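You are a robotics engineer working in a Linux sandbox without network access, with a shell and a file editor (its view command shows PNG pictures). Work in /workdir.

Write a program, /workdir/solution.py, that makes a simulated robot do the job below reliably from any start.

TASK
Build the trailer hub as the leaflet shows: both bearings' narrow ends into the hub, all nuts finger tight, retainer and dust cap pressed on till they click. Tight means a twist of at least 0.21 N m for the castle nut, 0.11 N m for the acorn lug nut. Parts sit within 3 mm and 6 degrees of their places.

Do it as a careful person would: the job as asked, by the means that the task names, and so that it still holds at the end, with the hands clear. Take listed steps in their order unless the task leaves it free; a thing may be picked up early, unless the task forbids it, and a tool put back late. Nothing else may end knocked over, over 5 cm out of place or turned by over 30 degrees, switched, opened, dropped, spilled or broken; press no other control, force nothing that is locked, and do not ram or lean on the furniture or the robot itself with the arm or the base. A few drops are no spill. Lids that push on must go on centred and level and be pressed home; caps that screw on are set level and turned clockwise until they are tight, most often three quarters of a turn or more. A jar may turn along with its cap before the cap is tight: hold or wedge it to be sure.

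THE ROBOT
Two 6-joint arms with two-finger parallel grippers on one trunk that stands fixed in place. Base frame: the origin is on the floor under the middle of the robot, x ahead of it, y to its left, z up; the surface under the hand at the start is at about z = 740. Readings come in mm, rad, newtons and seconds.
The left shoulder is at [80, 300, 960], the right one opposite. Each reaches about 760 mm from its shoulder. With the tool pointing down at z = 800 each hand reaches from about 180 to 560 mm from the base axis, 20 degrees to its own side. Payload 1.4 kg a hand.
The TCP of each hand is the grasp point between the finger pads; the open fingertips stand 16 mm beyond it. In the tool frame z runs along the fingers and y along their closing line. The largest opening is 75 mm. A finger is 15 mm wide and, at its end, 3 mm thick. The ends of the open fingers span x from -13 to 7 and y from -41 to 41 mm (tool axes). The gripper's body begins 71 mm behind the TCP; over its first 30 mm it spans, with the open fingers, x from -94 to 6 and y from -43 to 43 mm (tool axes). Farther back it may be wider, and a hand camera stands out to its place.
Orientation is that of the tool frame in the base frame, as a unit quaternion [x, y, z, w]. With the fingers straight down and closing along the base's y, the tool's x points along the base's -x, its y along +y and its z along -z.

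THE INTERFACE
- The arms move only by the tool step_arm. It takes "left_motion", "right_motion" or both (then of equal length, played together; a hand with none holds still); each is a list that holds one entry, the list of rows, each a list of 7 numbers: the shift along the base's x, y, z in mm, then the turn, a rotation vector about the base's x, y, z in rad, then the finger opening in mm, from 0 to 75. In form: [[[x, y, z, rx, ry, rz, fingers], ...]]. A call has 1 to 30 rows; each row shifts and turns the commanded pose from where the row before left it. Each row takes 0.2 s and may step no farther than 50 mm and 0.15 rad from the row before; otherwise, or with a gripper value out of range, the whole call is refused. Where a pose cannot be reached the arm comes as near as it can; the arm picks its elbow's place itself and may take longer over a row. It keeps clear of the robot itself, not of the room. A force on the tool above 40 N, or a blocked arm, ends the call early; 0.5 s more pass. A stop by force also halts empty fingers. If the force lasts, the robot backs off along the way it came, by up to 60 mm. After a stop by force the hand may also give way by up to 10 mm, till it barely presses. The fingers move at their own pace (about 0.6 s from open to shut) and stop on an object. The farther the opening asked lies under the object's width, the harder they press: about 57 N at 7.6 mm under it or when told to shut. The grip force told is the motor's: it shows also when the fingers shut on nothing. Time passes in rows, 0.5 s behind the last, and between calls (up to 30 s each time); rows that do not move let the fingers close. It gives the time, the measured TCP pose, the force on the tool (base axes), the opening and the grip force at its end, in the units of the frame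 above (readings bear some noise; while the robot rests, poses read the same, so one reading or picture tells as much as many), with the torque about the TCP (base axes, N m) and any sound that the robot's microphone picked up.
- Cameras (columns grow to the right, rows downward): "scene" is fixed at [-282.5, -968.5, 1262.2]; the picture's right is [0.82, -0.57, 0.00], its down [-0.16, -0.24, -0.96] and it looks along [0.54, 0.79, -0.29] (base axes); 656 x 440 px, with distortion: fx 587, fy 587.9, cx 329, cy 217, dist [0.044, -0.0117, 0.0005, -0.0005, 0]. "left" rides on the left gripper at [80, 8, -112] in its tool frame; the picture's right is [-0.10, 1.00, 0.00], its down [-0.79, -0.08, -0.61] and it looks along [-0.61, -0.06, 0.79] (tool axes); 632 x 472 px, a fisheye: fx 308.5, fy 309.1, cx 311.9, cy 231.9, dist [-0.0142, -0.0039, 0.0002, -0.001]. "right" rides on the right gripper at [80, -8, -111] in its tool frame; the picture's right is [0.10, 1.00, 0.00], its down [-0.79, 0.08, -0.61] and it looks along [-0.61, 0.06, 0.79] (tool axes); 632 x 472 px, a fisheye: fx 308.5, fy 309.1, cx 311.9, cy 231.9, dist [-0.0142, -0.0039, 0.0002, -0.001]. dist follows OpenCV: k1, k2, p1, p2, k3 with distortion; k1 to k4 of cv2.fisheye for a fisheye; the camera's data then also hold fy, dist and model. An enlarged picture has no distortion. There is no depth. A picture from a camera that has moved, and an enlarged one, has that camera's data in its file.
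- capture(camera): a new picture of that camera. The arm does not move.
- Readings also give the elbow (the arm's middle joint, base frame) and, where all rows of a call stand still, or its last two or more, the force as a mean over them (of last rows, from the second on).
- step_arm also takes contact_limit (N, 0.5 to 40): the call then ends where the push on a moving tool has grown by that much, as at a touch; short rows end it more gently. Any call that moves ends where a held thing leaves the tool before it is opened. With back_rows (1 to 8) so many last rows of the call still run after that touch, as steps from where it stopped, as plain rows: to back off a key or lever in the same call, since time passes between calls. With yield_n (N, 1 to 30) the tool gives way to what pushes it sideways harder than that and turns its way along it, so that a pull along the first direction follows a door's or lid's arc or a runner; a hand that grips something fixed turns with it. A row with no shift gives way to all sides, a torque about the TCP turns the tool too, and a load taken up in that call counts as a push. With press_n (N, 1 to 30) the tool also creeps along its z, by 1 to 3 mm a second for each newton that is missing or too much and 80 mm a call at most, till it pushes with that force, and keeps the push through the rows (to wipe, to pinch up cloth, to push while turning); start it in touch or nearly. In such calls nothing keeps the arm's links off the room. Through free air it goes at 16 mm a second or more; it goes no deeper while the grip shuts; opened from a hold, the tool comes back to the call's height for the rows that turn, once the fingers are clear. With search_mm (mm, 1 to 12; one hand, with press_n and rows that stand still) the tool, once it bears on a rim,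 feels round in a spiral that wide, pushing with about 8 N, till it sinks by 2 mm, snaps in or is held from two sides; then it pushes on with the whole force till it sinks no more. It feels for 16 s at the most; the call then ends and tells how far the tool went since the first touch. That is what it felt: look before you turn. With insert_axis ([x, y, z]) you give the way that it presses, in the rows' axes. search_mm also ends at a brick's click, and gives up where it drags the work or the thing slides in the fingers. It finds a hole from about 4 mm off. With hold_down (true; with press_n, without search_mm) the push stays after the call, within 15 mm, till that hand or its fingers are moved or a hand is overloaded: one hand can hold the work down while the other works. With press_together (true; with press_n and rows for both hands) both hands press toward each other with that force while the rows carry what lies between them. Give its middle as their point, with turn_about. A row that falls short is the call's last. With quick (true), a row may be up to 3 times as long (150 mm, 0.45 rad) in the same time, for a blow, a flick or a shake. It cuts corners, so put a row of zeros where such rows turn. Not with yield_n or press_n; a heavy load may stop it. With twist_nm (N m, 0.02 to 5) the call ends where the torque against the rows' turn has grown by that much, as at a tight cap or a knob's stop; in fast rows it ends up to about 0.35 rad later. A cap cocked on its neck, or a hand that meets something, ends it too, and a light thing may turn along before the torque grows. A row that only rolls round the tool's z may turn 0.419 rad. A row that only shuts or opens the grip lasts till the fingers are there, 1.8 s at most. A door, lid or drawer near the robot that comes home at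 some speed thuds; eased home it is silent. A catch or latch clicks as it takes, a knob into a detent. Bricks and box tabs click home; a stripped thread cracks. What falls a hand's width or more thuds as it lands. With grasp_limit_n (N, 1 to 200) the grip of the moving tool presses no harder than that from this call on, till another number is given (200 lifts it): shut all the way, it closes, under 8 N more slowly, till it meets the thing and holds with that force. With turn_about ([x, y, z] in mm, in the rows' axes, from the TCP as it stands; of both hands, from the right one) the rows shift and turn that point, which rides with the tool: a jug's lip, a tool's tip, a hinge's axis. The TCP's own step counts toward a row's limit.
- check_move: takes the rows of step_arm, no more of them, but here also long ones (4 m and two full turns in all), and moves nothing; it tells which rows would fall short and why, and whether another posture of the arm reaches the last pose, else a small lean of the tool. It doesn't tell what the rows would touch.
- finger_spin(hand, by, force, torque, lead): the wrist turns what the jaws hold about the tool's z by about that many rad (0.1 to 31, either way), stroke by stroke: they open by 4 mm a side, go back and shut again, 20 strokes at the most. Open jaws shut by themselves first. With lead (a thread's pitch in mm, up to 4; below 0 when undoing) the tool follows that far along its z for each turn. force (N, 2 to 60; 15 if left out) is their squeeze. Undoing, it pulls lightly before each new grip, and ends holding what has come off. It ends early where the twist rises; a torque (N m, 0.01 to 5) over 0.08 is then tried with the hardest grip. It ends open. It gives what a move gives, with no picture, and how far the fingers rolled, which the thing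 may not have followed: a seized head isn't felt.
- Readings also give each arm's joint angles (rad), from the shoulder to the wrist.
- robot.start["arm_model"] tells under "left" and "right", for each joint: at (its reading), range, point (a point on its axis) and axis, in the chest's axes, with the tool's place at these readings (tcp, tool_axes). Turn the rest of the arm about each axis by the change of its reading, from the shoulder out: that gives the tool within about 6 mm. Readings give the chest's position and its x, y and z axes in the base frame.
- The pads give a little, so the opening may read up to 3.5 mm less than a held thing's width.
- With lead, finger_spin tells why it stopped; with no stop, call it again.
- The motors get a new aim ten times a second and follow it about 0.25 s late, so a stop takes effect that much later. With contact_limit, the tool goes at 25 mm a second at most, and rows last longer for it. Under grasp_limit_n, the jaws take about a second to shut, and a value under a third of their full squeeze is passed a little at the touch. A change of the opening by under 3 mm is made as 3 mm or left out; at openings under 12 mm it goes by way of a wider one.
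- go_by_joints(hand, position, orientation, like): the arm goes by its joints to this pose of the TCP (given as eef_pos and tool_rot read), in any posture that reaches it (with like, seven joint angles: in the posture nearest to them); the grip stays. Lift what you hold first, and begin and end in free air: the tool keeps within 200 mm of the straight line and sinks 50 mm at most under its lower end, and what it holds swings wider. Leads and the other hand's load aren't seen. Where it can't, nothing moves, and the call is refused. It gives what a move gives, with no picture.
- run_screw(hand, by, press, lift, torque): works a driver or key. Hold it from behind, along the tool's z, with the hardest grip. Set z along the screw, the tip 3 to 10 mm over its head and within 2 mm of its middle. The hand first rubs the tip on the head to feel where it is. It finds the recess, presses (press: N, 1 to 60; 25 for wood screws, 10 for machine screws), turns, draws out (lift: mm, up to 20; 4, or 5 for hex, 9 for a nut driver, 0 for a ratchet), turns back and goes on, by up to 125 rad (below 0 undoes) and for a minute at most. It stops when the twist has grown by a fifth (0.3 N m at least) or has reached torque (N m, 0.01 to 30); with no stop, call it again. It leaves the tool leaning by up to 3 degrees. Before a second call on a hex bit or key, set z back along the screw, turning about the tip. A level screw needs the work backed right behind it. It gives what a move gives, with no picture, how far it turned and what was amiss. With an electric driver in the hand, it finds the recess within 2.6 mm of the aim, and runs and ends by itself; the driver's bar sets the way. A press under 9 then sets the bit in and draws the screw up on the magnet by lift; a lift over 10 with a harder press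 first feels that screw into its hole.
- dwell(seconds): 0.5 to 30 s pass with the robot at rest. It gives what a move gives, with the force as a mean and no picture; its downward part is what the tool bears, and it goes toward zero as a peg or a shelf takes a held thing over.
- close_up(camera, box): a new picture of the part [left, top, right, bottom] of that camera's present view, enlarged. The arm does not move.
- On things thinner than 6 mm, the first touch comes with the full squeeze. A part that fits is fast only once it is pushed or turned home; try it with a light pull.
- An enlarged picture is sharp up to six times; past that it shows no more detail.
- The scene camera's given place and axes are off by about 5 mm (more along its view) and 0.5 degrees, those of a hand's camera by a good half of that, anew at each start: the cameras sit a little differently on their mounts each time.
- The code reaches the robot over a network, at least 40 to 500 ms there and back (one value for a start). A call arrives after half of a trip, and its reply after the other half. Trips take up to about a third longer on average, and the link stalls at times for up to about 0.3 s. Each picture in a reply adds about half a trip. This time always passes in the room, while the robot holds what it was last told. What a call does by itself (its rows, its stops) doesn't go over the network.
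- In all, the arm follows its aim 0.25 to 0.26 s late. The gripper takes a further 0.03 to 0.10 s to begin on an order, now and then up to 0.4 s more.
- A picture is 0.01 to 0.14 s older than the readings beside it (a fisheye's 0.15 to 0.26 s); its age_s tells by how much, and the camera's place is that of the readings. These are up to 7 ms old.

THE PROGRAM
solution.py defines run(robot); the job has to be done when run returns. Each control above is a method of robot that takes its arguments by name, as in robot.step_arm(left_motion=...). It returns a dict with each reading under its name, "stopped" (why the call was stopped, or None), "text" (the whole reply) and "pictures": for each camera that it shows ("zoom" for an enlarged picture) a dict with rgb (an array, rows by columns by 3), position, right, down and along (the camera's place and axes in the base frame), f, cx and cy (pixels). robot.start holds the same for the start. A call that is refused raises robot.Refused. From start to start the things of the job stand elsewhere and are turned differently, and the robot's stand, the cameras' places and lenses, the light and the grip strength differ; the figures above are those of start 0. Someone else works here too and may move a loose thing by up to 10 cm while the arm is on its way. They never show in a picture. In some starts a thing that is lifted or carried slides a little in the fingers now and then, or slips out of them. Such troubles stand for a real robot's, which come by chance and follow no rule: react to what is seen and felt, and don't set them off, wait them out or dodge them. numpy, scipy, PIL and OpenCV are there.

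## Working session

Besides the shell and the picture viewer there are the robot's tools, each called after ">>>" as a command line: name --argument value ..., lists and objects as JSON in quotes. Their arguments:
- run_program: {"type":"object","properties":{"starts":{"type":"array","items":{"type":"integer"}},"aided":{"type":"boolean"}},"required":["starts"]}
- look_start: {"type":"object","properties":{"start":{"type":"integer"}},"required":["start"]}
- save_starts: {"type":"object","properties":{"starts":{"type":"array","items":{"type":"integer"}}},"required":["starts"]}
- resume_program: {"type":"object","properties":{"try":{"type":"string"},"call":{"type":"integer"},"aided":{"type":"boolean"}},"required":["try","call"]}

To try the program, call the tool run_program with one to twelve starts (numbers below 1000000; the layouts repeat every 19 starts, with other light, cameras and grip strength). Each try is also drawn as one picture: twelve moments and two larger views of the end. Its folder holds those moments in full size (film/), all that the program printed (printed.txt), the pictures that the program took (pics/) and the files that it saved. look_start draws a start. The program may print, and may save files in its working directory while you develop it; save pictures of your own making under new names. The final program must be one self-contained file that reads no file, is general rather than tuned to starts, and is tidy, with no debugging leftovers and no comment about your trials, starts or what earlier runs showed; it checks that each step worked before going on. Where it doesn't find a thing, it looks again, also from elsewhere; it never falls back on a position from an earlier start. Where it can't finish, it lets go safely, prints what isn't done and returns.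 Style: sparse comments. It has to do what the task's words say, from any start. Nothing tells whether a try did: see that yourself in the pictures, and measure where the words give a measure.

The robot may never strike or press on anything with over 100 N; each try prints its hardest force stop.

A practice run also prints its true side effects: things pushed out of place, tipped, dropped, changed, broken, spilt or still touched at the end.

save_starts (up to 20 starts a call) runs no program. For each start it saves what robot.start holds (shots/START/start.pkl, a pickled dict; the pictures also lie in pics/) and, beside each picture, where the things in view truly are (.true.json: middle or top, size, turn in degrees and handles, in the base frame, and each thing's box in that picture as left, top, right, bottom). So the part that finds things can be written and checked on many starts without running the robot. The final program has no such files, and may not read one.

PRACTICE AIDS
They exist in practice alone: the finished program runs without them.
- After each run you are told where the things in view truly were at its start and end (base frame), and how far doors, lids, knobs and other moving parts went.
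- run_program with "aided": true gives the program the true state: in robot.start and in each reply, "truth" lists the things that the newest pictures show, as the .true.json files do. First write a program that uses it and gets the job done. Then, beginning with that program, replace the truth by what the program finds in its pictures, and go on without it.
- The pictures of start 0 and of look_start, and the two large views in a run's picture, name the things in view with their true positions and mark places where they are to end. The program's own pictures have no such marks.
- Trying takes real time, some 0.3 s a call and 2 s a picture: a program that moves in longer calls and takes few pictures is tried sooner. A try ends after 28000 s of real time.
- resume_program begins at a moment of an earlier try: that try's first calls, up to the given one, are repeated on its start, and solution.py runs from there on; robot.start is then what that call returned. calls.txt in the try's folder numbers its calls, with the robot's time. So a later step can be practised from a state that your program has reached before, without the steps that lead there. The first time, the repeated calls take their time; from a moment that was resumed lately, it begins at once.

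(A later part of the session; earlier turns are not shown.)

```bash
cd /workdir; cat src/4_arm.py
```

```text
# ---------------------------------------------------------------- arms

DOWN = np.diag([-1.0, 1, -1])
PINCH = np.array([2.0, 0, 11])
LOWEST = np.array([-2.58, -1.53, 0.04, -1.53, 0.04, -2.05])
HIGHEST = np.array([3.01, 2.05, 3.05, 1.53, 3.10, 2.05])
EASY = np.maximum(LOWEST, [-9, -0.65, 0.55, -1.48, 0.3, -9]), np.minimum(HIGHEST, [9, 9, 9, 1.48, 2.84, 9])
STEADY_ELBOW = 0.74
STIFFNESS = np.array([75, 75, 75, 20, 10, 10])
SAG = np.array([0, 2, 3, 0, 0, 0]) / 1000
LINKS = np.array([[0, 0, 0], [20, 0, 0], [0, 0, 264], [245, 0, 60], [74, 0, 0], [0, 0, 0]])
AXES = (2, 1, 1, 1, 2, 0)
HOME = np.array([0, 0.46, 1.63, 1.04, 1.57, 0])
PARKED = np.array([-0.5, -0.35, 1.6, 0.9, 1.57, 0])


class Trouble(Exception):
    """A step did not go as meant and has to be taken up anew."""


def about(axis, a):
    R, i, j = np.zeros(np.shape(a) + (3, 3)), (axis + 1) % 3, (axis + 2) % 3
    R[..., axis, axis], R[..., j, i], R[..., i, j] = 1, np.sin(a), -np.sin(a)
    R[..., i, i] = R[..., j, j] = np.cos(a)
    return R


def shoulder(side):
    return np.array([60, 300 * side, 960.0])


def senses(side):
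    return np.array([-side, 1, 1, 1, side, -side])


def frames(side, q):
    """The place and axes of each joint and, last, of the tool; q may hold many postures."""
    turns = (q - np.array([0, 0, 1, 0, 1, 0]) * np.pi / 2) * senses(side)
    chain = [(shoulder(side), np.eye(3))]
    for k, (link, axis) in enumerate(zip(LINKS, AXES)):
        p, R = chain[-1]
        chain.append((p + R @ link, R @ about(axis, turns[..., k])))
    p, R = chain[-1]
    return chain[1:] + [(p + R @ [166.3, 0, -44], R @ about(1, np.pi / 2))]


def forward(side, q):
    return Pose(*frames(side, q)[-1])


def jacobian(side, q, point):
    joints = frames(side, q)[:6]
    axes = np.array([R[:, axis] * sense for (_, R), axis, sense in zip(joints, AXES, senses(side))])
    return np.hstack([np.cross(axes, point - np.array([p for p, _ in joints])), axes]).T


def friction(side, q):
    """How far each joint lags behind its aim; the more, the more of the gripper's weight it bears."""
    lever = abs(jacobian(side, q, forward(side, q) @ [-40, 0, -100])[2])
    return ([5.3, 0, 12, 9.8, 7.3, 9.4] + lever * [0, 0.054, 0.016, 0.07, 0.3, 0]) / 1000


def inverse(side, pose):
    """The joint angles for a tool pose; out of reach, the elbow's angle falls below its range."""
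    w = pose @ [-44, 0, -166.3] - shoulder(side)
    yaw = math.atan2(w[1], w[0])
    M = about(2, -yaw) @ pose.R @ about(1, -np.pi / 2)
    pitch = math.atan2(-M[2, 0], M[0, 0])
    x, z = math.hypot(w[0], w[1]) - 20 - 74 * math.cos(pitch), w[2] + 74 * math.sin(pitch)
    forearm = math.hypot(245, 60)
    cos = (x * x + z * z - 264 ** 2 - forearm ** 2) / (2 * 264 * forearm)
    bend = math.acos(max(cos, -1)) if cos < 1 else -math.acosh(cos)
    lift = math.atan2(x, z) - math.atan2(forearm * math.sin(bend), 264 + forearm * math.cos(bend))
    elbow = bend + math.atan2(60, 245)
    return np.array([-side * yaw, lift, elbow, pitch - lift - elbow + np.pi / 2,
                     side * math.asin(np.clip(M[1, 0], -1, 1)) + np.pi / 2, -side * math.atan2(-M[1, 2], M[1, 1])])


def ease(q):
    """How far a posture is from the joints' stops, the stretched elbow and the folded wrist."""
    return np.minimum(q - EASY[0], EASY[1] - q).min(-1)


def tool_axes(heading, lean):
    """Pointing down and, by lean, out toward heading; the camera stays behind."""
    return about(2, heading) @ about(1, -lean) @ DOWN


def between(a, b, step=25.0):
    d, r = b.p - a.p, rotvec(b.R @ a.R.T)
    n = int(max(np.linalg.norm(d) / step, np.linalg.norm(r) / 0.12)) + 1
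    return [Pose(a.p + t * d, turn(t * r) @ a.R) for t in np.arange(1, n + 1) / n]


def camera_of(data):
    u, _, v = np.linalg.svd(np.array([data["right"], data["down"], data["along"]]).T)
    return Pose(data["position"], u @ v)


class Hand:
    """One arm with its gripper and camera. Its aims lead the joints by as much as friction holds them back."""

    def __init__(self, robot, name):
        self.robot, self.name, self.side = robot, name, 1 if name == "left" else -1
        self.reply, self.lens = robot.start, robot.start["pictures"][name]
        self.read = np.delete(self.reply[name + "_joint angles"], 2)
        self.offsets, self.local, self.shift = np.zeros(6), np.zeros(6), np.zeros(3)
        self.trail = {1: np.zeros(6), -1: np.zeros(6)}
        self.mount = self.given = forward(self.side, self.read).inv @ camera_of(self.lens)
        self.resume(self.read, adrift=True)
        self.opening, self.held, self.hold, self.clicked = 75.0, None, None, False

    def forward(self, q):
        return forward(self.side, q).shifted(self.shift)

    def inverse(self, pose):
        return inverse(self.side, pose.shifted(-self.shift))

    def jacobian(self, point):
        return jacobian(self.side, self.q, self.pose @ point - self.shift)

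    @property
    def q(self):
        return self.read + self.offsets + self.local

    @property
    def pose(self):
        return self.forward(self.q)

    @property
    def width(self):
        return self.reply[self.name + "_gripper_width"]

    @property
    def force(self):
        return np.array(self.reply[self.name + "_ft_force"])

    def torque(self, point):
        return self.reply[self.name + "_ft_torque"] + np.cross(self.pose.p - point, self.force) / 1000

    @property
    def part(self):
        return self.pose @ self.hold

    def register(self, seen, known):
        """Bend the joints' offsets, for the work at this spot, so that a point is seen where it is known to be."""
        self.local = self.local + np.linalg.solve(self.jacobian(self.pose.inv @ seen), np.r_[known - seen, 0, 0, 0])

    def balanced(self, q, force=np.zeros(3), point=PINCH):
        """The aim at which the arm rests at a posture with its load, and bears on a point with a force."""
        tool = forward(self.side, q)
        torque = jacobian(self.side, q, tool @ point)[:3].T @ force
        if self.held:
            torque += jacobian(self.side, q, tool @ self.hold @ (self.held.kind.middle * Z))[2] * self.held.kind.weight
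        return q - self.offsets - self.local - SAG + torque / 1000 / STIFFNESS

    def call(self, control, **arguments):
        try:
            self.reply = getattr(self.robot, control)(**arguments)
        except self.robot.Refused as refusal:
            raise Trouble(str(refusal))
        self.read = np.delete(self.reply[self.name + "_joint angles"], 2)
        for sound in re.findall("snap|click|pop", "".join(re.findall("^heard.*", self.reply["text"], re.M))):
            self.clicked = sound != "pop"
        odd = [l for l in self.reply['text'].splitlines() if not l.startswith(('time_s', 'left_', 'right_', 'chest', 'truth', 'left joints allow', 'right joints allow'))]  #dev
        if odd: log('   !', odd)  #dev

    def resume(self, aim, adrift):
        self.aim, self.command, self.adrift = aim, forward(self.side, aim), adrift

    def send(self, aims, **options):
        rows, commands, pace = [], [self.command], 3 if options.get("quick") else 1
        before = self.read  #dev
        for goal in (forward(self.side, aim) for aim in aims):
            size = max(np.linalg.norm(goal.p - commands[-1].p) / 49, np.linalg.norm(rotvec(goal.R @ commands[-1].R.T)) / 0.147)
            for left in range(int(size / pace) + 1, 0, -1):
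                # The robot rounds its rows; what is lost that way is made up for in the next.
                d, r = ((goal.p - commands[-1].p) / left).round(1), (rotvec(goal.R @ commands[-1].R.T) / left).round(3)
                commands.append(commands[-1].shifted(d).turned(turn(r)))
                rows.append([*d.tolist(), *r.tolist(), float(self.opening)])
        for k in range(0, len(rows), 30):
            self.call("step_arm", **{self.name + "_motion": [rows[k:k + 30]]}, **options)
            if self.reply["stopped"] or "short" in self.reply["text"]:
                self.resume(self.read, adrift=True)
                raise Trouble(self.reply["stopped"] or "the arm fell short")
            self.command = commands[:k + 31][-1]
        import devtools; devtools.moved(self, before, aims)  #dev
        self.aim = np.array(aims[-1])

    def anchor(self):
        """In free air, make the commanded pose known again."""
        if self.adrift:
            aim = self.balanced(self.q)
            pose = forward(self.side, aim)
            with contextlib.suppress(Trouble):
                self.call("go_by_joints", hand=self.name, position=pose.p.tolist(),
                          orientation=Rotation.from_matrix(pose.R).as_quat().tolist(), like=np.insert(aim, 2, 0).tolist())
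                self.resume(aim, adrift=False)

    def lead(self, q, way):
        """How far the aims have to lie beyond a posture that each joint nears in a way from -1 to 1."""
        return way * friction(self.side, q) + abs(way) * np.where(way > 0, self.trail[1], self.trail[-1])

    def learn(self, q, way):
        """Note by how much the joints have missed a posture after a move through free air."""
        for sense, trail in self.trail.items():
            trail += (way == sense) * 0.35 * np.clip(q - self.q, -0.01, 0.01) - (way == -sense) * trail / 2
            trail.clip(-0.02, 0.02, out=trail)

    def follow(self, postures, wait=0, rest=2, force=np.zeros(3), **options):
        last, way, aims = self.q, np.zeros(6), []
        for q in postures:
            moves = abs(q - last) > 0.0015
            way, last = np.where(moves, np.sign(q - last), way), np.where(moves, q, last)
            aims.append(np.clip(self.balanced(q, force) + self.lead(q, way), LOWEST, HIGHEST))
        self.send([self.aim, self.balanced(self.q)][:wait] + aims + aims[-1:] * rest, **options)
        if rest > 1 and not force.any():
            self.learn(postures[-1], way)

    def line(self, goal, step=25.0, **options):
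        postures = [self.inverse(pose) for pose in between(self.pose, goal, step)]
        if ease(np.array(postures)).min() < -0.1:
            raise Trouble("out of reach")
        self.follow(postures, **options)

    def settle(self, goal, point=PINCH, weights=(1, 1, 0.5), rounds=5):
        """Trim the pose with as few joints as will do, for each that moves stops a little astray."""
        scale, extra = np.array([*weights, 45, 45, 25]), np.zeros(6)
        for _ in range(rounds):
            pose = self.pose
            miss = scale * np.r_[goal @ point - pose @ point, rotvec(goal.R @ pose.R.T)]
            J = scale[:, None] * self.jacobian(point)
            best = (miss @ miss - 0.15, np.zeros(6))
            for used in itertools.product((0, 1), repeat=6):
                step = np.linalg.lstsq(J * used, miss, rcond=None)[0]
                scatter = (J * used * (0.0013 + 0.08 * abs(step))) ** 2
                if ease(self.q + step) > min(-0.08, ease(self.q)):
                    best = min(best, (((miss - J @ step) ** 2).sum() + scatter.sum(), step), key=lambda b: b[0])
            step = best[1]
            log('   settle', miss, step * 1e3)  #dev
            if abs(step).max() < 1e-6:
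                return
            q = self.q + step
            way = np.sign(step) * (abs(step) > 0.002)
            self.send([self.balanced(q) + extra + self.lead(q, np.tanh(step / 0.002))] * 2)
            extra = np.clip(extra + abs(way) * 0.4 * (q - self.q), -0.012, 0.012)
            self.learn(q, way)

    def push(self, force, point):
        """Bear down on something with a force."""
        give = np.linalg.solve(self.jacobian(point), np.r_[-Z, 0, 0, 0])
        start, end = self.aim, self.balanced(self.q, -force * Z, point) + friction(self.side, self.q) * np.tanh(give / 0.0007)
        self.send([(start + end) / 2, end, end, end])

    def drift(self, point):
        """How a point of the tool moves, and the tool turns, for each mm that the shoulder alone lowers it."""
        column = self.jacobian(point)[:, 1]
        return column / -column[2]

    def dip(self, depth, point, force=2.0):
        """Go down by the shoulder alone, so that no other joint strays."""
        joint = np.eye(6)[1]
        step = joint * depth / -self.jacobian(point)[2, 1]
        lead = self.lead(self.q, joint) + joint * 0.001
        self.send([self.balanced(self.q + share * step, -force * Z, point) + lead for share in (0.5, 1, 1, 1)])

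    def relax(self):
        self.send([self.balanced(self.q)])

    def grip(self, opening, squeeze=200):
        self.opening = float(np.clip(opening, 0, 75))
        self.send([self.aim] * 3, grasp_limit_n=squeeze)

    @property
    def eye(self):
        return self.pose @ self.mount

    def look(self, *spots):
        """A picture: the whole view, or enlarged to take in the spots (point, radius)."""
        if spots:
            view, corners = Picture(self.lens, self.eye), []
            for point, radius in spots:
                half = view.f[0] * radius / np.linalg.norm(point - view.pose.p)
                corners += [view.project(point) + half, view.project(point) - half]
            size = np.array(view.rgb.shape[1::-1])
            low = np.clip(np.min(corners, 0), 0, size - 60)
            box = [*low, *np.clip(np.max(corners, 0), low + 60, size)]
        if spots and max(box[2] - box[0], box[3] - box[1]) < 380:
            reply = self.robot.close_up(camera=self.name, box=[int(b) for b in box])
        else:
            reply = self.robot.capture(camera=self.name)
        data = reply["pictures"].get("zoom") or reply["pictures"][self.name]
        self.read = inverse(self.side, camera_of(data) @ self.given.inv)
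        import devtools; devtools.keep(dict(data=data, side=self.side, read=self.read, offsets=self.offsets + self.local, shift=self.shift, hold=self.held and (self.hold.p, self.hold.R), mount=(self.mount.p, self.mount.R), width=self.width, truth=reply.get('truth'), t=self.reply['time_s'])); self.truth = reply.get('truth')  #dev
        return Picture(data, self.eye)
```

```bash
cd /workdir; grep -n "heard" runs/051_start76/log.txt | cut -c1-160 | head -20; ls runs/051_start76 | head -30
```

```text
700: 983.9    ! ['heard: snap']
734:1027.7    ! ['heard: pop']
736:1028.8    ! ['heard: snap']
calls.txt
film
film.png
log.txt
moves.pkl
pics
printed.txt
raw
solution.py
step0.state
step1.state
step2.state
step3.state
step4.state
step5.state
step6.state
step7.state
step8.state
step9.state
surveyed.state
tick
tr
trouble1.state
trouble2.state
trouble3.state
trouble4.state
```

```bash
cd /workdir; cat src/7_skills.py
```

```text
# ---------------------------------------------------------------- taking and setting down

LEANS = np.r_[-175:180:10, -90, 0, 90, 180] * DEGREE
Grasp = collections.namedtuple("Grasp", "cost tool gape")


class Missing(Trouble):
    """A thing is not where it was believed to be."""
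    words = "cannot find the "

    def __init__(self, thing):
        super().__init__(self.words + thing.kind.name)
        self.thing = thing


class Blocked(Missing):
    """No hand can get at a thing as it is believed to lie."""
    words = "cannot get at the "


def endwise(hold):
    return abs(hold.axis[1]) > 0.7


def lean_of(hold):
    """How far the tool leans from the axis of what it holds, in whole steps of five degrees."""
    return 180 if endwise(hold) else 5 * round(math.atan2(-hold.axis[0], -hold.axis[2]) / DEGREE / 5)


def from_above(lean):
    return abs(lean) < 140


def cheapest(grasps):
    best = min(grasps, key=lambda grasp: grasp.cost, default=None)
    if best is None:
        raise Trouble("no free grasp")
    return best


def obscured(point, eyes, solids):
    rays = np.linspace(point, eyes, 16)[2:].reshape(-1, 3)
    return bool(solids) and gaps(np.c_[rays, np.zeros(len(rays))], solids) < 5


def lowest_tip(hand, tool):
    return (tool @ gripper_balls(hand.side, hand.opening)[:6, :3])[:, 2].min()


def comfort(postures):
    return 0.4 * abs(postures[0][5]) + 4 * max(0, 0.35 - ease(postures).min()) + 2 * (postures[:, 2].min() < STEADY_ELBOW)


class Handling(Survey):
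    @staticmethod
    def pinches(thing, suits, bold):
        """The ways to pinch a thing, as (cost, tool axes, point, width); boldly, the jaws may have to turn it square."""
        kind, axis = thing.kind, thing.pose.axis
        lying, level = abs(axis[2]) < 0.6, kind.posed(thing.centre, axis).R
        frame, step = (thing.pose.R, 60) if kind.sides == 6 and not lying else (level, 20)
        width = 2 * kind.radius if lying and kind.sides == 6 else kind.width
        places = (20, 14, 25) if kind is lug and lying else (kind.pinch,)
        for lean, spin, skew in itertools.product(LEANS, range(0, 360, step), (0, -0.3, 0.3) if bold and lying else (0,)):
            if suits(round(lean / DEGREE)):
                R = about(2, skew) @ frame @ tool_axes(spin * DEGREE, lean)
                if R[2, 2] < -0.55 and abs(R[2, 1]) < (0.4 if lying else 0.65):
                    for place in places:
                        yield 2 * abs(R[2, 1]) * (1 + 2 * lying) + 0.6 * (place != places[0]), R, thing.pose @ (place * Z), width
        if kind is lug and lying and suits(180):
            for lean, spin in itertools.product(np.arange(-50, 51, 10) * DEGREE, (-np.pi / 2, np.pi / 2)):
                yield 3, level @ about(1, -np.pi / 2) @ tool_axes(spin, lean), thing.centre, kind.height

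    def flat(self, thing):
        """Whether a thing is so thin and low that the fingertips have to touch down beside it."""
        return thing.kind is washer and thing.pose.axis[2] > 0.6 and thing.pose.p[2] < self.ground(thing.centre, False) + 4

    def grasps(self, hand, thing, suits=lambda lean: True, bold=False):
        """The free grasps of a thing; the fingers open less wide and go less deep where there is little room."""
        flat = self.flat(thing)
        floor, found = self.ground(thing.centre, False) + (0.3 if flat else 1.8), []
        ways = [(cost, Pose(point - R @ PINCH, R), width) for cost, R, point, width in self.pinches(thing, suits, bold)]
        ways = [way for way in ways for q in [np.array([hand.inverse(way[1].shifted(h * Z)) for h in (0, 45)])]
                if ease(q).min() > 0.04 and (bold or q[:, 2].min() > STEADY_ELBOW - 0.03 * self.setbacks)]
        screens = [s for t in self.tall(thing.centre, thing) for s in t.solids() if s[8] > thing.centre[2] + 12]
        for extra, play, back in ((0, 14, 0), (1, 8, 0), (2.5, 6, 0.1 if flat else 2.5)):
            left = []
            for width in {way[2] for way in ways}:
                gape, group = min(75.0, width + play), [way for way in ways if way[2] == width]
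                tips = gripper_balls(hand.side, gape)[:12]
                tools = [tool.shifted(-back * tool.axis) for _, tool, _ in group]
                tools = [tool.shifted(-np.clip((floor - ((tool @ tips[:, :3])[:, 2] - tips[:, 3]).min()) / -tool.axis[2], 0, 8 - back)
                                      * (tool.axis if abs(tool.R[2, 1]) > 0.2 else Z * tool.axis[2])) for tool in tools]
                postures = np.array([[hand.inverse(tool.shifted(h * Z)) for h in (0, 10, 25, 45)] for tool in tools])
                rooms = self.room(hand, postures.reshape(-1, 6), gape, [thing], laden=False).reshape(-1, 4)
                for way, tool, q, room in zip(group, tools, postures, rooms):
                    if room[0] > 0.2 - bold * (back > 0) and room[1:].min() > 1.2 - 2 * bold * (back > 0):
                        cost = way[0] + extra + comfort(q) + 0.25 * max(0, 9 - room[1:].min())
                        cost += 5 * obscured(thing.centre, tool @ hand.mount.p + np.outer([18, 45], Z), screens)
                        found.append(Grasp(cost + self.random.uniform(0, self.setbacks), tool, gape))
                    elif room.min() > -8:
                        left.append(way)
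            ways = left
        return found

    def see(self, hand, thing, reach):
        """The pose of a thing that lies within reach mm of its believed place."""
        kind = thing.kind
        picture = hand.look((thing.centre, kind.span + reach + 10))
        ray = unit(thing.centre - picture.pose.p)
        poses, tilt = kind.spins(thing.pose), angle(thing.pose.axis, Z)
        if abs(thing.pose.axis[2]) < 0.6:
            poses += [thing.pose.turned(about(2, a), thing.centre) for a in (-0.2, 0.2, *(np.pi,) * (reach > 8))]
        elif 0.07 < tilt < 1:
            poses += kind.spins(thing.pose.turned(swing(thing.pose.axis, Z), thing.centre))
        guesses = [pose.shifted(ray * depth) for pose in poses for depth in ((0, -8, 8) if reach > 8 else (0,))]
        near = [t for t in self.tall(thing.centre, thing) if thing.pose.p[2] < TABLE + 50 or t.kind is cap]
        others = self.screens(hand) + self.spindle(thing.centre) + [(t.kind.shape, t.pose) for t in near]
        if self.board and thing.centre[2] < TABLE + 30:
            others.append((BOARD[1 if self.ground(thing.centre) == TABLE else 2:], self.board.pose))
        pose, score = locate(picture, kind, guesses, reach, (4, 0.06), others, tries=5 if reach > 8 else 3)
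        log('  see', kind.name, pose and (pose.p - thing.pose.p, round(angle(pose.axis, Z) / DEGREE, 1)), score)  #dev
        if score < 0.4:
            raise Missing(thing)
        return kind.nearest(pose, thing.pose)

    def on_spindle(self, point):
        return np.linalg.norm((point - self.stand.pose.p)[:2]) < 22

    def spindle(self, point):
        return [(STAND[4:5], self.stand.pose)] if self.on_spindle(point) else []

    def feel(self, hand, picture):
        """Measure anew how the held thing sits in the fingers."""
        kind = hand.held.kind
        if kind is seal and hand.width < 45:
            kind = Kind(kind.name, [Squashed(SEAL[0], (0.99, hand.width / 50, 1))], 25, kind.height)
            hand.hold = self.squared(hand.hold)
        others, guess, pinch = self.screens(hand)[:1] + self.spindle(hand.part.p), hand.part, hand.pose @ PINCH

        def fit(guesses, reach):
            pose, score = locate(picture, kind, guesses, reach, (3, 0.08), others)
            centred = pose and abs((hand.pose.R[:, 1] @ pose.R)[:2] @ (pose.inv @ pinch)[:2]) < 3.5
            return pose, score if centred else 0.0

        pose, score = fit(kind.spins(guess) if kind is hub else [guess], 5)
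        if score < 0.5:
            tipped = fit([guess.turned(turn(hand.pose.R[:, 1] * a), pinch) for a in np.arange(-0.6, 0.7, 0.15)], 12)
            pose, score = tipped if tipped[1] > max(score + 0.06, 0.38) else (pose, score)
        if score < 0.3:
            raise Trouble("cannot make out the " + kind.name)
        hold = hand.pose.inv @ kind.nearest(pose, guess)
        log('  feel', kind.name, hold.p - hand.hold.p, rotvec(swing(hand.hold.axis, hold.axis)) / DEGREE, score, 'w', hand.width)  #dev
        hand.hold = hold

    @staticmethod
    def grasped(hand, kind):
        if kind is seal:
            return hand.reply[hand.name + "_gripper_force"] > 0.8
        return 0.8 * kind.width - 2 < hand.width < 2 * max(kind.radius, kind.middle) + 2

    def take(self, hand, thing, choices):
        """Pick a thing up by the best of the grasps that choices(thing) offers."""
        kind = thing.kind
        self.make_way(hand)
        grasp = cheapest(choices(thing))
        for _ in range(3):
            hand.opening = grasp.gape
            self.travel(hand, grasp.tool.shifted(45 * Z))
            self.take_bearings(hand, thing, self.see(hand, thing, 24))
            before = grasp.tool
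            grasp = cheapest(g._replace(cost=g.cost + 3 * angle(g.tool.R[:, 0], before.R[:, 0])) for g in choices(thing))
            if np.linalg.norm(rotvec(grasp.tool.R @ before.R.T)) < 0.4:
                break
        else:
            raise Trouble("no steady grasp")
        tool, hand.opening = grasp.tool, grasp.gape
        hold = tool.inv @ thing.pose
        hand.line(tool.shifted(np.clip(thing.centre[2] + kind.rise(thing.pose.axis) + 5 - lowest_tip(hand, tool), 14, 25) * Z))
        seen = self.see(hand, thing, 7)
        lying, centre = abs(seen.axis[2]) < 0.6, seen @ (kind.middle * Z)
        if angle(seen.axis, thing.pose.axis) < 4 * DEGREE and not lying:
            seen = seen.turned(swing(seen.axis, thing.pose.axis), centre)
        if lying:
            tool = tool.turned(about(2, bearing_of(seen.axis) - bearing_of(thing.pose.axis)), thing.centre).shifted(centre - thing.centre)
        else:
            tool = seen @ hold.inv
        self.close_in(hand, tool, self.ground(thing.centre, False))
        if self.flat(thing):
            self.touch_down(hand, PINCH, 4)
        log('  gripping, miss', hand.pose.inv @ tool.p)  #dev
        hand.grip(34 if kind is seal else 0, 30 if kind is cap else 200)
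        hold = hand.pose.inv @ seen
        hand.held, hand.hold = thing, hold if endwise(hold) else hold.turned(swing(hold.axis, hold.axis * [1, 0, 1]), PINCH)
        self.withdraw(hand)
        log('  lifted', kind.name, 'w', hand.width, hand.reply[hand.name + '_gripper_force'])  #dev
        if not self.grasped(hand, kind):
            raise Trouble("missed the " + kind.name)
        self.feel(hand, hand.look((hand.part @ (kind.middle * Z), kind.span + 18)))

    @staticmethod
    def close_in(hand, tool, floor):
        """Bring the open fingers to a pose, trimming it while their tips are still clear of the floor."""
        hover = tool.shifted(-np.clip(floor + 5.5 - lowest_tip(hand, tool), 0, 4) * hand.drift(PINCH)[:3])
        for attempt in range(3):
            hand.line(hover.shifted((1 + attempt) * Z), step=6)
            hand.settle(hover, weights=(0.7, 0.7, 0.55), rounds=3)
            depth = (hand.pose @ PINCH - tool @ PINCH)[2] - 0.6
            if depth > 0.9:
                hand.dip(depth, PINCH, 0.5)
            miss = tool.inv @ (hand.pose @ PINCH) - PINCH
            log('  close in', depth, miss)  #dev
            if (abs(miss) < np.array([2.4, 2.6, 1.9]) + attempt / 2).all():
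                break
        hand.relax()
        if (abs(tool.inv @ (hand.pose @ PINCH) - PINCH) > (5, 5, 4)).any():
            raise Trouble("something is in the fingers' way")

    def withdraw(self, hand, rise=40):
        """Go straight up, and on till the fingers and what they hold are clear of the spindle."""
        low = hand.part.p if hand.held else hand.pose @ (16 * Z)
        if self.on_spindle(low):
            rise = max(rise, TABLE + 164 - low[2])
        rise = max(np.arange(rise, 0, -5), key=lambda h: ease(hand.inverse(hand.pose.shifted(h * Z))) > -0.08)
        hand.line(hand.pose.shifted(rise * Z), step=12)

    def take_bearings(self, hand, thing, seen):
        """Make the hand's reckoning agree with the known place of a thing that it sees from near by."""
        kind, centre = thing.kind, seen @ (thing.kind.middle * Z)
        known = thing.centre.copy()
        if np.linalg.norm(centre[:2] - known[:2]) > 16:
            known[:2] = centre[:2]
        hand.register(centre, known)
        for level in (Z, -Z):
            if angle(seen.axis, level) < 4 * DEGREE:
                seen = seen.turned(swing(seen.axis, level), centre)
        thing.pose = seen.shifted(known - centre)

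    @staticmethod
    def touch_down(hand, point, most, step=4.0):
        """Go down gently till something bears."""
        for _ in range(int(most / step) + 1):
            height = (hand.pose @ point)[2]
            hand.dip(step, point, 1.0)
            if height - (hand.pose @ point)[2] < 0.4 * step:
                break
        hand.relax()

    def let_go(self, hand, rise=45, play=9):
        thing, hand.held = hand.held, None
        thing.pose = hand.pose @ hand.hold
        hand.grip(max(hand.width, thing.kind.width) + play)
        self.withdraw(hand, rise)

    def on_mat(self, points):
        cells = cell_of(np.array(points)).round().astype(int)
        return self.mat[tuple(np.clip(cells, 0, np.array(self.mat.shape) - 1).T)].all()

    def free_spots(self, thing):
        """Places with nothing near, on the bare table or the bare board."""
        spots = np.array([(x, y, self.ground(np.array([x, y, 0]))) for x in range(270, 560, 22) for y in range(-160, 520, 22)])
        solids = [s for s in self.solids(self.left, [thing]) if s[7] < TABLE + 130]
        reach, free = thing.kind.span + 20, []
        for spot in spots[np.linalg.norm(spots[:, :2] - self.stand.pose.p[:2], axis=1) > 125 + thing.kind.span]:
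            ring = [(x, y, 0) for x, y in polygon(reach - 8, 8)] + spot
            higher = [s for s in solids if s[8] > spot[2] + 1]
            clear = min(gaps(np.array([[[*spot[:2], min(s[8], spot[2] + 60), 0]]]), [s])[0] for s in higher)
            if clear > reach and self.on_mat(ring) and all(self.ground(p) == spot[2] for p in ring):
                free.append((spot, clear))
        return free

    def setting(self, hand, hold, rest, tilt):
        """The best (cost, tool pose) to set a held thing down as rest lies, turned at will and tilted by some angle."""
        kind, best = rest.kind, None
        lying, hold = abs(rest.pose.axis[2]) < 0.6, self.squared(hold)
        for spin in range(0, 360, 180 if lying and not endwise(hold) else 30):
            tool = kind.posed(rest.centre, rest.pose.axis, spin * DEGREE) @ hold.inv
            tool = tool.turned(turn(unit(np.cross(tool.axis, -Z)) * min(tilt, angle(tool.axis, -Z))), rest.centre)
            tool = tool.shifted((kind.rise((tool @ hold).axis) - kind.rise(rest.pose.axis)) * Z)
            postures = np.array([hand.inverse(tool.shifted(h * Z)) for h in (2, 40)])
            cost = comfort(postures) + endwise(hold) * 2 * angle(tool.axis, -Z)
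            if tool.R[2, 2] < -0.55 and ease(postures).min() > 0.05 and (not best or cost < best[0]):
                gape = 10 + (kind.height if endwise(hold) else kind.width)
                low, high = self.room(hand, postures, gape, [rest], laden=False)
                cost += max(0, -1 - low)
                if low > -8 and high > 10 and (not best or cost < best[0]):
                    best = cost, tool
        return best

    @staticmethod
    def squared(hold):
        """The same hold with the thing's y as near as can be to the closing line."""
        line = X if endwise(hold) else Y
        across = unit(line - hold.axis * (hold.axis @ line))
        return Pose(hold.p, np.c_[np.cross(across, hold.axis), across, hold.axis])

    def handiness(self, thing):
        """How ill a thing lies for the left hand to take it from above; naught is best."""
        leans = [abs(lean_of(grasp.tool.inv @ thing.pose)) for grasp in self.grasps(self.left, thing, from_above)]
        return min(leans) / 20 if leans else 9 + np.linalg.norm(thing.centre - self.stand.centre) / 100

    @contextlib.contextmanager
    def supposing(self, thing, instead):
        things, self.things = self.things, [instead if t is thing else t for t in self.things]
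        try:
            yield
        finally:
            self.things = things

    def rests(self, thing, worth):
        """Free places for a thing, with ways for it to lie there, in the order of their worth."""
        kind, up, rests = thing.kind, thing.pose.axis[2], []
        spots = sorted(self.free_spots(thing), key=lambda free: self.random.uniform(0, 60) - min(free[1], 70)
                       + 0.4 * abs(np.linalg.norm(free[0][:2] - shoulder(1)[:2]) - 390)
                       + 0.25 * np.linalg.norm(free[0] - thing.centre))
        for k, (spot, _) in enumerate(spots[:24]):
            toward = bearing_of(shoulder(1) - spot) + (0, 1.3, 0, -1.3, 0, np.pi)[k % 6] + self.random.uniform(-0.6, 0.6)
            level = np.array([math.cos(toward), math.sin(toward), 0])
            for axis in [Z] if up > 0.6 and kind is not lug else [Z, level] if up > -0.6 or kind is lug else [level, -Z]:
                rest = Thing(kind, kind.posed(spot + kind.rise(axis) * Z, axis, np.pi / 6))
                with self.supposing(thing, rest):
                    rests.append((worth(rest) + len(rests) / 30, rest))
        return sorted(rests, key=lambda rest: rest[0])

    def best_setting(self, hand, hold, rests, tilt=0.0):
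        fits = ((value, self.setting(hand, hold, rest, tilt)) for value, rest in rests)
        found = list(itertools.islice(((value + fit[0], fit[1]) for value, fit in fits if fit), 3))
        return min(found, key=lambda fit: fit[0]) if found else None

    def restage(self, thing, worth, bold):
        """Move a thing, with either hand, to a free place and a way of lying that worth(thing) rates best."""
        rests = self.rests(thing, worth)

        def choices(hand):
            settings, options = {}, []
            for grasp in self.grasps(hand, thing, bold=bold):
                hold = grasp.tool.inv @ thing.pose
                way = lean_of(hold), round(hold.axis[1])
                if way not in settings:
                    settings[way] = self.best_setting(hand, hold, rests)
                if settings[way]:
                    options.append(grasp._replace(cost=grasp.cost + settings[way][0] + angle(grasp.tool.axis, -Z)))
            return options

        plans = [(cheapest(options).cost, hand) for hand in self.hands for options in [choices(hand)] if options]
        if not plans:
            raise Blocked(thing)
        hand = min(plans, key=lambda plan: plan[0])[1]
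        log('restage', thing.kind.name, thing.centre, [(round(float(c), 1), h.name) for c, h in plans], 'rests', np.array([r[0] for r in rests[:6]]))  #dev
        self.take(hand, thing, lambda _: choices(hand))
        self.put(hand, rests)

    def shoves(self, thing, way):
        """The (cost, hand, tool poses) with which the shut fingertips can push a thing some way."""
        floor, back = self.ground(thing.centre), -(thing.kind.span + 18) * unit(way)
        for hand, lean, aside, roll in itertools.product(self.hands, (0, 25, 40, 48, 53), (0, -0.3, 0.3), np.arange(-4, 5) * 0.45):
            R = tool_axes(bearing_of(thing.centre - shoulder(hand.side)) + aside, lean * DEGREE) @ about(2, roll)
            tool = Pose(thing.centre - R @ PINCH, R)
            tool = tool.shifted(tool.axis * (floor + 4.5 - (tool @ gripper_balls(hand.side, 0)[:6, :3])[:, 2].min()) / tool.axis[2])
            poses = [tool.shifted(d) for d in (back + 35 * Z, back, 0 * way, 0.8 * way, 0.7 * way + 35 * Z)]
            postures = np.array([hand.inverse(pose) for pose in poses])
            if tool.axis @ unit(way) > -0.3 and ease(postures).min() > 0.04:
                if min(*self.room(hand, postures[:2], 0), *self.room(hand, postures[2:], 0, [thing])) > 1.5:
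                    yield comfort(postures) + max(0, np.linalg.norm(thing.centre + way - shoulder(hand.side)) - 630) / 10, hand, poses

    def nudge(self, thing):
        """Push a thing that cannot be gripped to where it can, and look for it anew."""
        floor, plans = self.ground(thing.centre), []
        walls = [s for s in self.solids(self.left, [thing]) if s[7] < floor + 60 and s[8] > floor + 1]
        for way in np.c_[polygon(60, 24), np.zeros(24)]:
            path = np.linspace(thing.centre, thing.centre + way, 5)[1:]
            if gaps(np.c_[path, np.zeros(4)], walls) > 0.9 * thing.kind.radius and self.on_mat(path):
                grasps = 0
                for spin in range(3):
                    moved = Thing(thing.kind, thing.pose.turned(about(2, spin), thing.centre).shifted(way))
                    with self.supposing(thing, moved):
                        grasps += sum(min(len(self.grasps(hand, moved)), 10) for hand in self.hands)
                plans += [(cost - grasps / 4 + self.random.uniform(0, 1 + self.setbacks), hand, poses, path[-1])
                          for cost, hand, poses in self.shoves(thing, way) if grasps]
        if not plans:
            raise Blocked(thing)
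        _, hand, poses, end = min(plans, key=lambda plan: plan[0])
        log('nudge', thing.kind.name, thing.centre, end, hand.name, poses[0].R[2], len(plans))  #dev
        self.make_way(hand)
        hand.opening = 0.0
        self.travel(hand, poses[0])
        self.take_bearings(hand, thing, self.see(hand, thing, 24))
        self.things.remove(thing)
        for pose in poses[1:]:
            hand.line(pose, step=8)
        self.survey(first=[end])

    def put(self, hand, rests):
        thing = hand.held
        plan = next(filter(None, (self.best_setting(hand, hand.hold, rests, tilt) for tilt in (0, 0.2, 0.5, 1, 2))), None)
        if not plan:
            raise Trouble("nowhere to put the " + thing.kind.name)
        tool = plan[1]
        self.travel(hand, tool.shifted(35 * Z))
        hand.line(tool.shifted(8 * Z), step=10)
        self.touch_down(hand, hand.hold.p, 24)
        self.let_go(hand)
        seen = self.see(hand, thing, 12)
        centre = seen @ (thing.kind.middle * Z)
        thing.pose = seen.shifted((self.ground(centre) + thing.kind.rise(seen.axis) - centre[2]) * Z)
        log('  put', thing.kind.name, thing.centre, thing.pose.axis)  #dev
```

```bash
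cd /workdir; sed -n 696,760p runs/051_start76/log.txt | grep -v settle | cut -c1-210; tail -5 runs/051_start76/printed.txt | cut -c1-300; cat dev/devtools.py | head -70
```

```text
 974.9   hub [-0.96  1.13  0.04] tilt 0.25 spun -0.34 0.70
 983.9    ! ['heard: snap']
 983.9   push 10 [ -0.57   2.38 154.09] [ 2.3 -1.6 11.3] True
 986.4   hub [0.04 3.15 1.08] tilt 0.04 spun 0.31 0.70
 986.4   inspect retainer height 140.03 seat 138.30 [  0.02  -1.88 138.37] tilt 0.43 0.78
 986.4 SAVED step6 after call 601
 986.4 WALL 3771
 986.4 STEP 7 dust cap
 986.4   travel left [280.39 189.58 816.14] attempts 2 n 56
 993.9   see dust cap (array([-0.51, -3.92,  1.35]), 0.5) 0.79
 995.6   see dust cap (array([-1.18, -0.98,  0.01]), 0.3) 0.77
1001.1   close in -0.53 [ 2.53 -0.55 -0.75]
1004.5   close in -0.29 [-0.06 -0.21 -0.31]
1005.4   gripping, miss [-1.47  0.36  0.33]
1009.1   lifted dust cap w 48.10 28.80
1009.1   feel dust cap [ 1.2   0.11 -0.44] [ 0.02  0.34 -0.01] 0.72 w 48.10
1009.1   travel left [448.42 100.15 939.79] attempts 14 n 51
1015.8   feel dust cap [ 0.07 -0.05  0.03] [ 0.08  0.08 -0.02] 0.69 w 48.10
1015.8   hub [0.8  2.88 0.06] tilt 0.13 spun 0.19 0.80
1015.8   align [-2.45  1.32  9.91] 0.82
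1015.8      cmp dust cap rel [ -2.17   0.95 185.41] true [448.0, 103.0, 924.0] tilt 0 hub [([450.0, 101.0, 834.0], -74.0)] toolx [-0.84  0.48 -0.25]
1020.9   feel dust cap [-0.05  0.02  0.06] [-0.06 -0.04  0.02] 0.70 w 48.10
1020.9   hub [0.11 2.67 0.42] tilt 0.10 spun -0.12 0.80
1020.9   align [0.02 0.89 0.32] 0.19
1020.9      cmp dust cap rel [  0.43   1.03 175.82] true [450.0, 102.0, 914.0] tilt 0 hub [([450.0, 101.0, 834.0], -74.0)] toolx [-0.84  0.48 -0.26]
1022.8   sink [ -1.84   0.35 152.21] [1.5 0.  9.7]
1027.7    ! ['heard: pop']
1027.7   wriggled [ -0.76   1.43 139.54] [ 2.5 -1.9 -0.2]
1028.8    ! ['heard: snap']
1028.8   sink [ -0.51   1.01 138.01] [-2.8  0.9 -1.5]
1029.6   feel dust cap [-0.34  0.03 -0.07] [-0.04 -0.77  0.01] 0.66 w 48.10
1029.6   hub [0.23 2.89 0.61] tilt 0.09 spun -0.01 0.82
1029.6   align [-2.09  1.21  3.39] 0.30
1029.6      cmp dust cap rel [ -1.37   1.04 156.89] true [448.0, 103.0, 895.0] tilt 0 hub [([450.0, 101.0, 834.0], -74.0)] toolx [-0.84  0.48 -0.25]
1034.4   feel dust cap [ 0.12 -0.01 -0.04] [ 0.04  0.1  -0.01] 0.65 w 48.10
1034.4   hub [ 0.48  2.53 -0.27] tilt 0.22 spun -0.08 0.86
1034.4   align [-2.02  1.46  0.21] 0.18
1034.4      cmp dust cap rel [ -0.84   1.18 153.71] true [448.0, 103.0, 892.0] tilt 0 hub [([450.0, 101.0, 834.0], -74.0)] toolx [-0.84  0.48 -0.24]
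1035.9   feel dust cap [ 0.01 -0.04 -0.03] [ 0.05  0.   -0.01] 0.65 w 48.10
1035.9   hub [0.43 2.61 0.38] tilt 0.07 spun 0.22 0.86
1035.9   align [-0.92  0.83  0.11] 0.29
1035.9      cmp dust cap rel [ -0.36   0.81 153.6 ] true [449.0, 102.0, 892.0] tilt 0 hub [([450.0, 101.0, 834.0], -74.0)] toolx [-0.84  0.48 -0.25]
1037.3   feel dust cap [-0.07  0.04  0.  ] [-0.05 -0.08  0.01] 0.63 w 48.10
1037.3   hub [0.53 2.76 0.52] tilt 0.06 spun -0.04 0.87
1037.3   align [-0.81  0.82  0.09] 0.28
1037.3      cmp dust cap rel [ -0.27   0.79 153.59] true [449.0, 102.0, 892.0] tilt 0 hub [([450.0, 101.0, 834.0], -74.0)] toolx [-0.84  0.47 -0.25]
END Abort('wall') 10 troubles 4 min 150
import numpy as np, cv2, os, pickle, time
np.set_printoptions(precision=2, suppress=True, linewidth=220)
class D: n=0; on=True; clock=lambda: 0; sink=None; raw=0; keep=True
def fmt(a): return '%.2f'%a if isinstance(a,(float,np.floating)) else a
def log(*a):
    if D.on:
        with open('log.txt','a') as f: print('%6.1f'%D.clock(),*map(fmt,a),file=f)
def overlay(patch,items,label='',size=340):
    import lib
    scale=size/patch.rgb.shape[0]
    im=cv2.resize(patch.rgb[:,:,::-1].copy(),(size,size),interpolation=cv2.INTER_CUBIC if scale>1 else cv2.INTER_AREA)
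    im=(255*(im/255.)**0.75).astype(np.uint8)
    for it in items:
        shape,pose=it[:2]; others=it[2] if len(it)>2 else ()
        P,T=lib.outline_of(shape,pose,patch.pose.p,others)
        if not len(P): continue
        uv,n,_=patch.project(pose@P,T@pose.R.T)
        for (u,v),(a,b) in zip((uv+.5)*scale-.5,n):
            cv2.line(im,(int((u-b)*16),int((v+a)*16)),(int((u+b)*16),int((v-a)*16)),(0,0,255),1,cv2.LINE_AA,4)
    cv2.putText(im,label,(3,14),0,0.45,(0,255,255),1)
    return im
def trace(name,patch,items,score=0):
    if not D.on and D.sink is None: return
    D.n+=1
    im=overlay(patch,items,'%d %s %.2f t%.0f'%(D.n,name,score,D.clock()))
    if D.sink is not None: D.sink.append(im)
    else:
        os.makedirs('tr',exist_ok=True); cv2.imwrite('tr/%03d_%s.jpg'%(D.n,name.replace(' ','')),im)
def keep(obj):
    if D.on and D.keep:
        os.makedirs('raw',exist_ok=True); D.raw+=1; pickle.dump(obj,open('raw/%03d.pkl'%D.raw,'wb'))
def sheet(ims,cols,f='/tmp/m.png',size=None):
    if size: ims=[cv2.resize(i,(size,int(size*i.shape[0]/i.shape[1])),interpolation=cv2.INTER_AREA) for i in ims]
    h=max(i.shape[0] for i in ims); w=max(i.shape[1] for i in ims)
    M=np.zeros(((len(ims)+cols-1)//cols*h,cols*w,3),np.uint8)
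    for k,i in enumerate(ims): M[k//cols*h:k//cols*h+i.shape[0],k%cols*w:k%cols*w+i.shape[1]]=i
    cv2.imwrite(f,M)
def moved(h,before,aims):
    if D.on:
        with open('moves.pkl','ab') as f: pickle.dump(dict(side=h.side,t=h.reply['time_s'],before=before,aim0=h.aim,aims=np.array(aims),read=h.read,held=h.held and h.held.kind.name,adrift=h.adrift,force=h.force,torque=np.array(h.reply[h.name+'_ft_torque']),text=h.reply['text']),f)
def truth_of(hand):
    return getattr(hand,'truth',None) or []
def tell(hand,*names,above=0):
    T=[t for t in hand.reply.get('truth') or [] if any(n in t['name'] for n in names) and t['centre'][2]>above]
    if T: log('     truth',*['%s %s y%d t%d;'%(t['name'][-8:],t['centre'],t['yaw'],t['tilt']) for t in T])
def compare(hand,step,target):
    key={'inner bearing':'bearing','outer bearing':'bearing','hub':'wheel hub'}.get(step.kind.name,step.kind.name)
    c=hand.part@np.array([0,0,step.kind.middle]); T=[t for t in truth_of(hand) if key in t['name']]
    if not T: return
    t=min(T,key=lambda t:np.linalg.norm(np.array(t['centre'])-c)); H=[(t['centre'],t['yaw']) for t in truth_of(hand) if 'wheel hub' in t['name']]
    log('     cmp',step.kind.name,'rel',c-target.p,'true',t['centre'],'tilt',t['tilt'],'hub',H,'toolx',hand.pose.R[:,0])
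```

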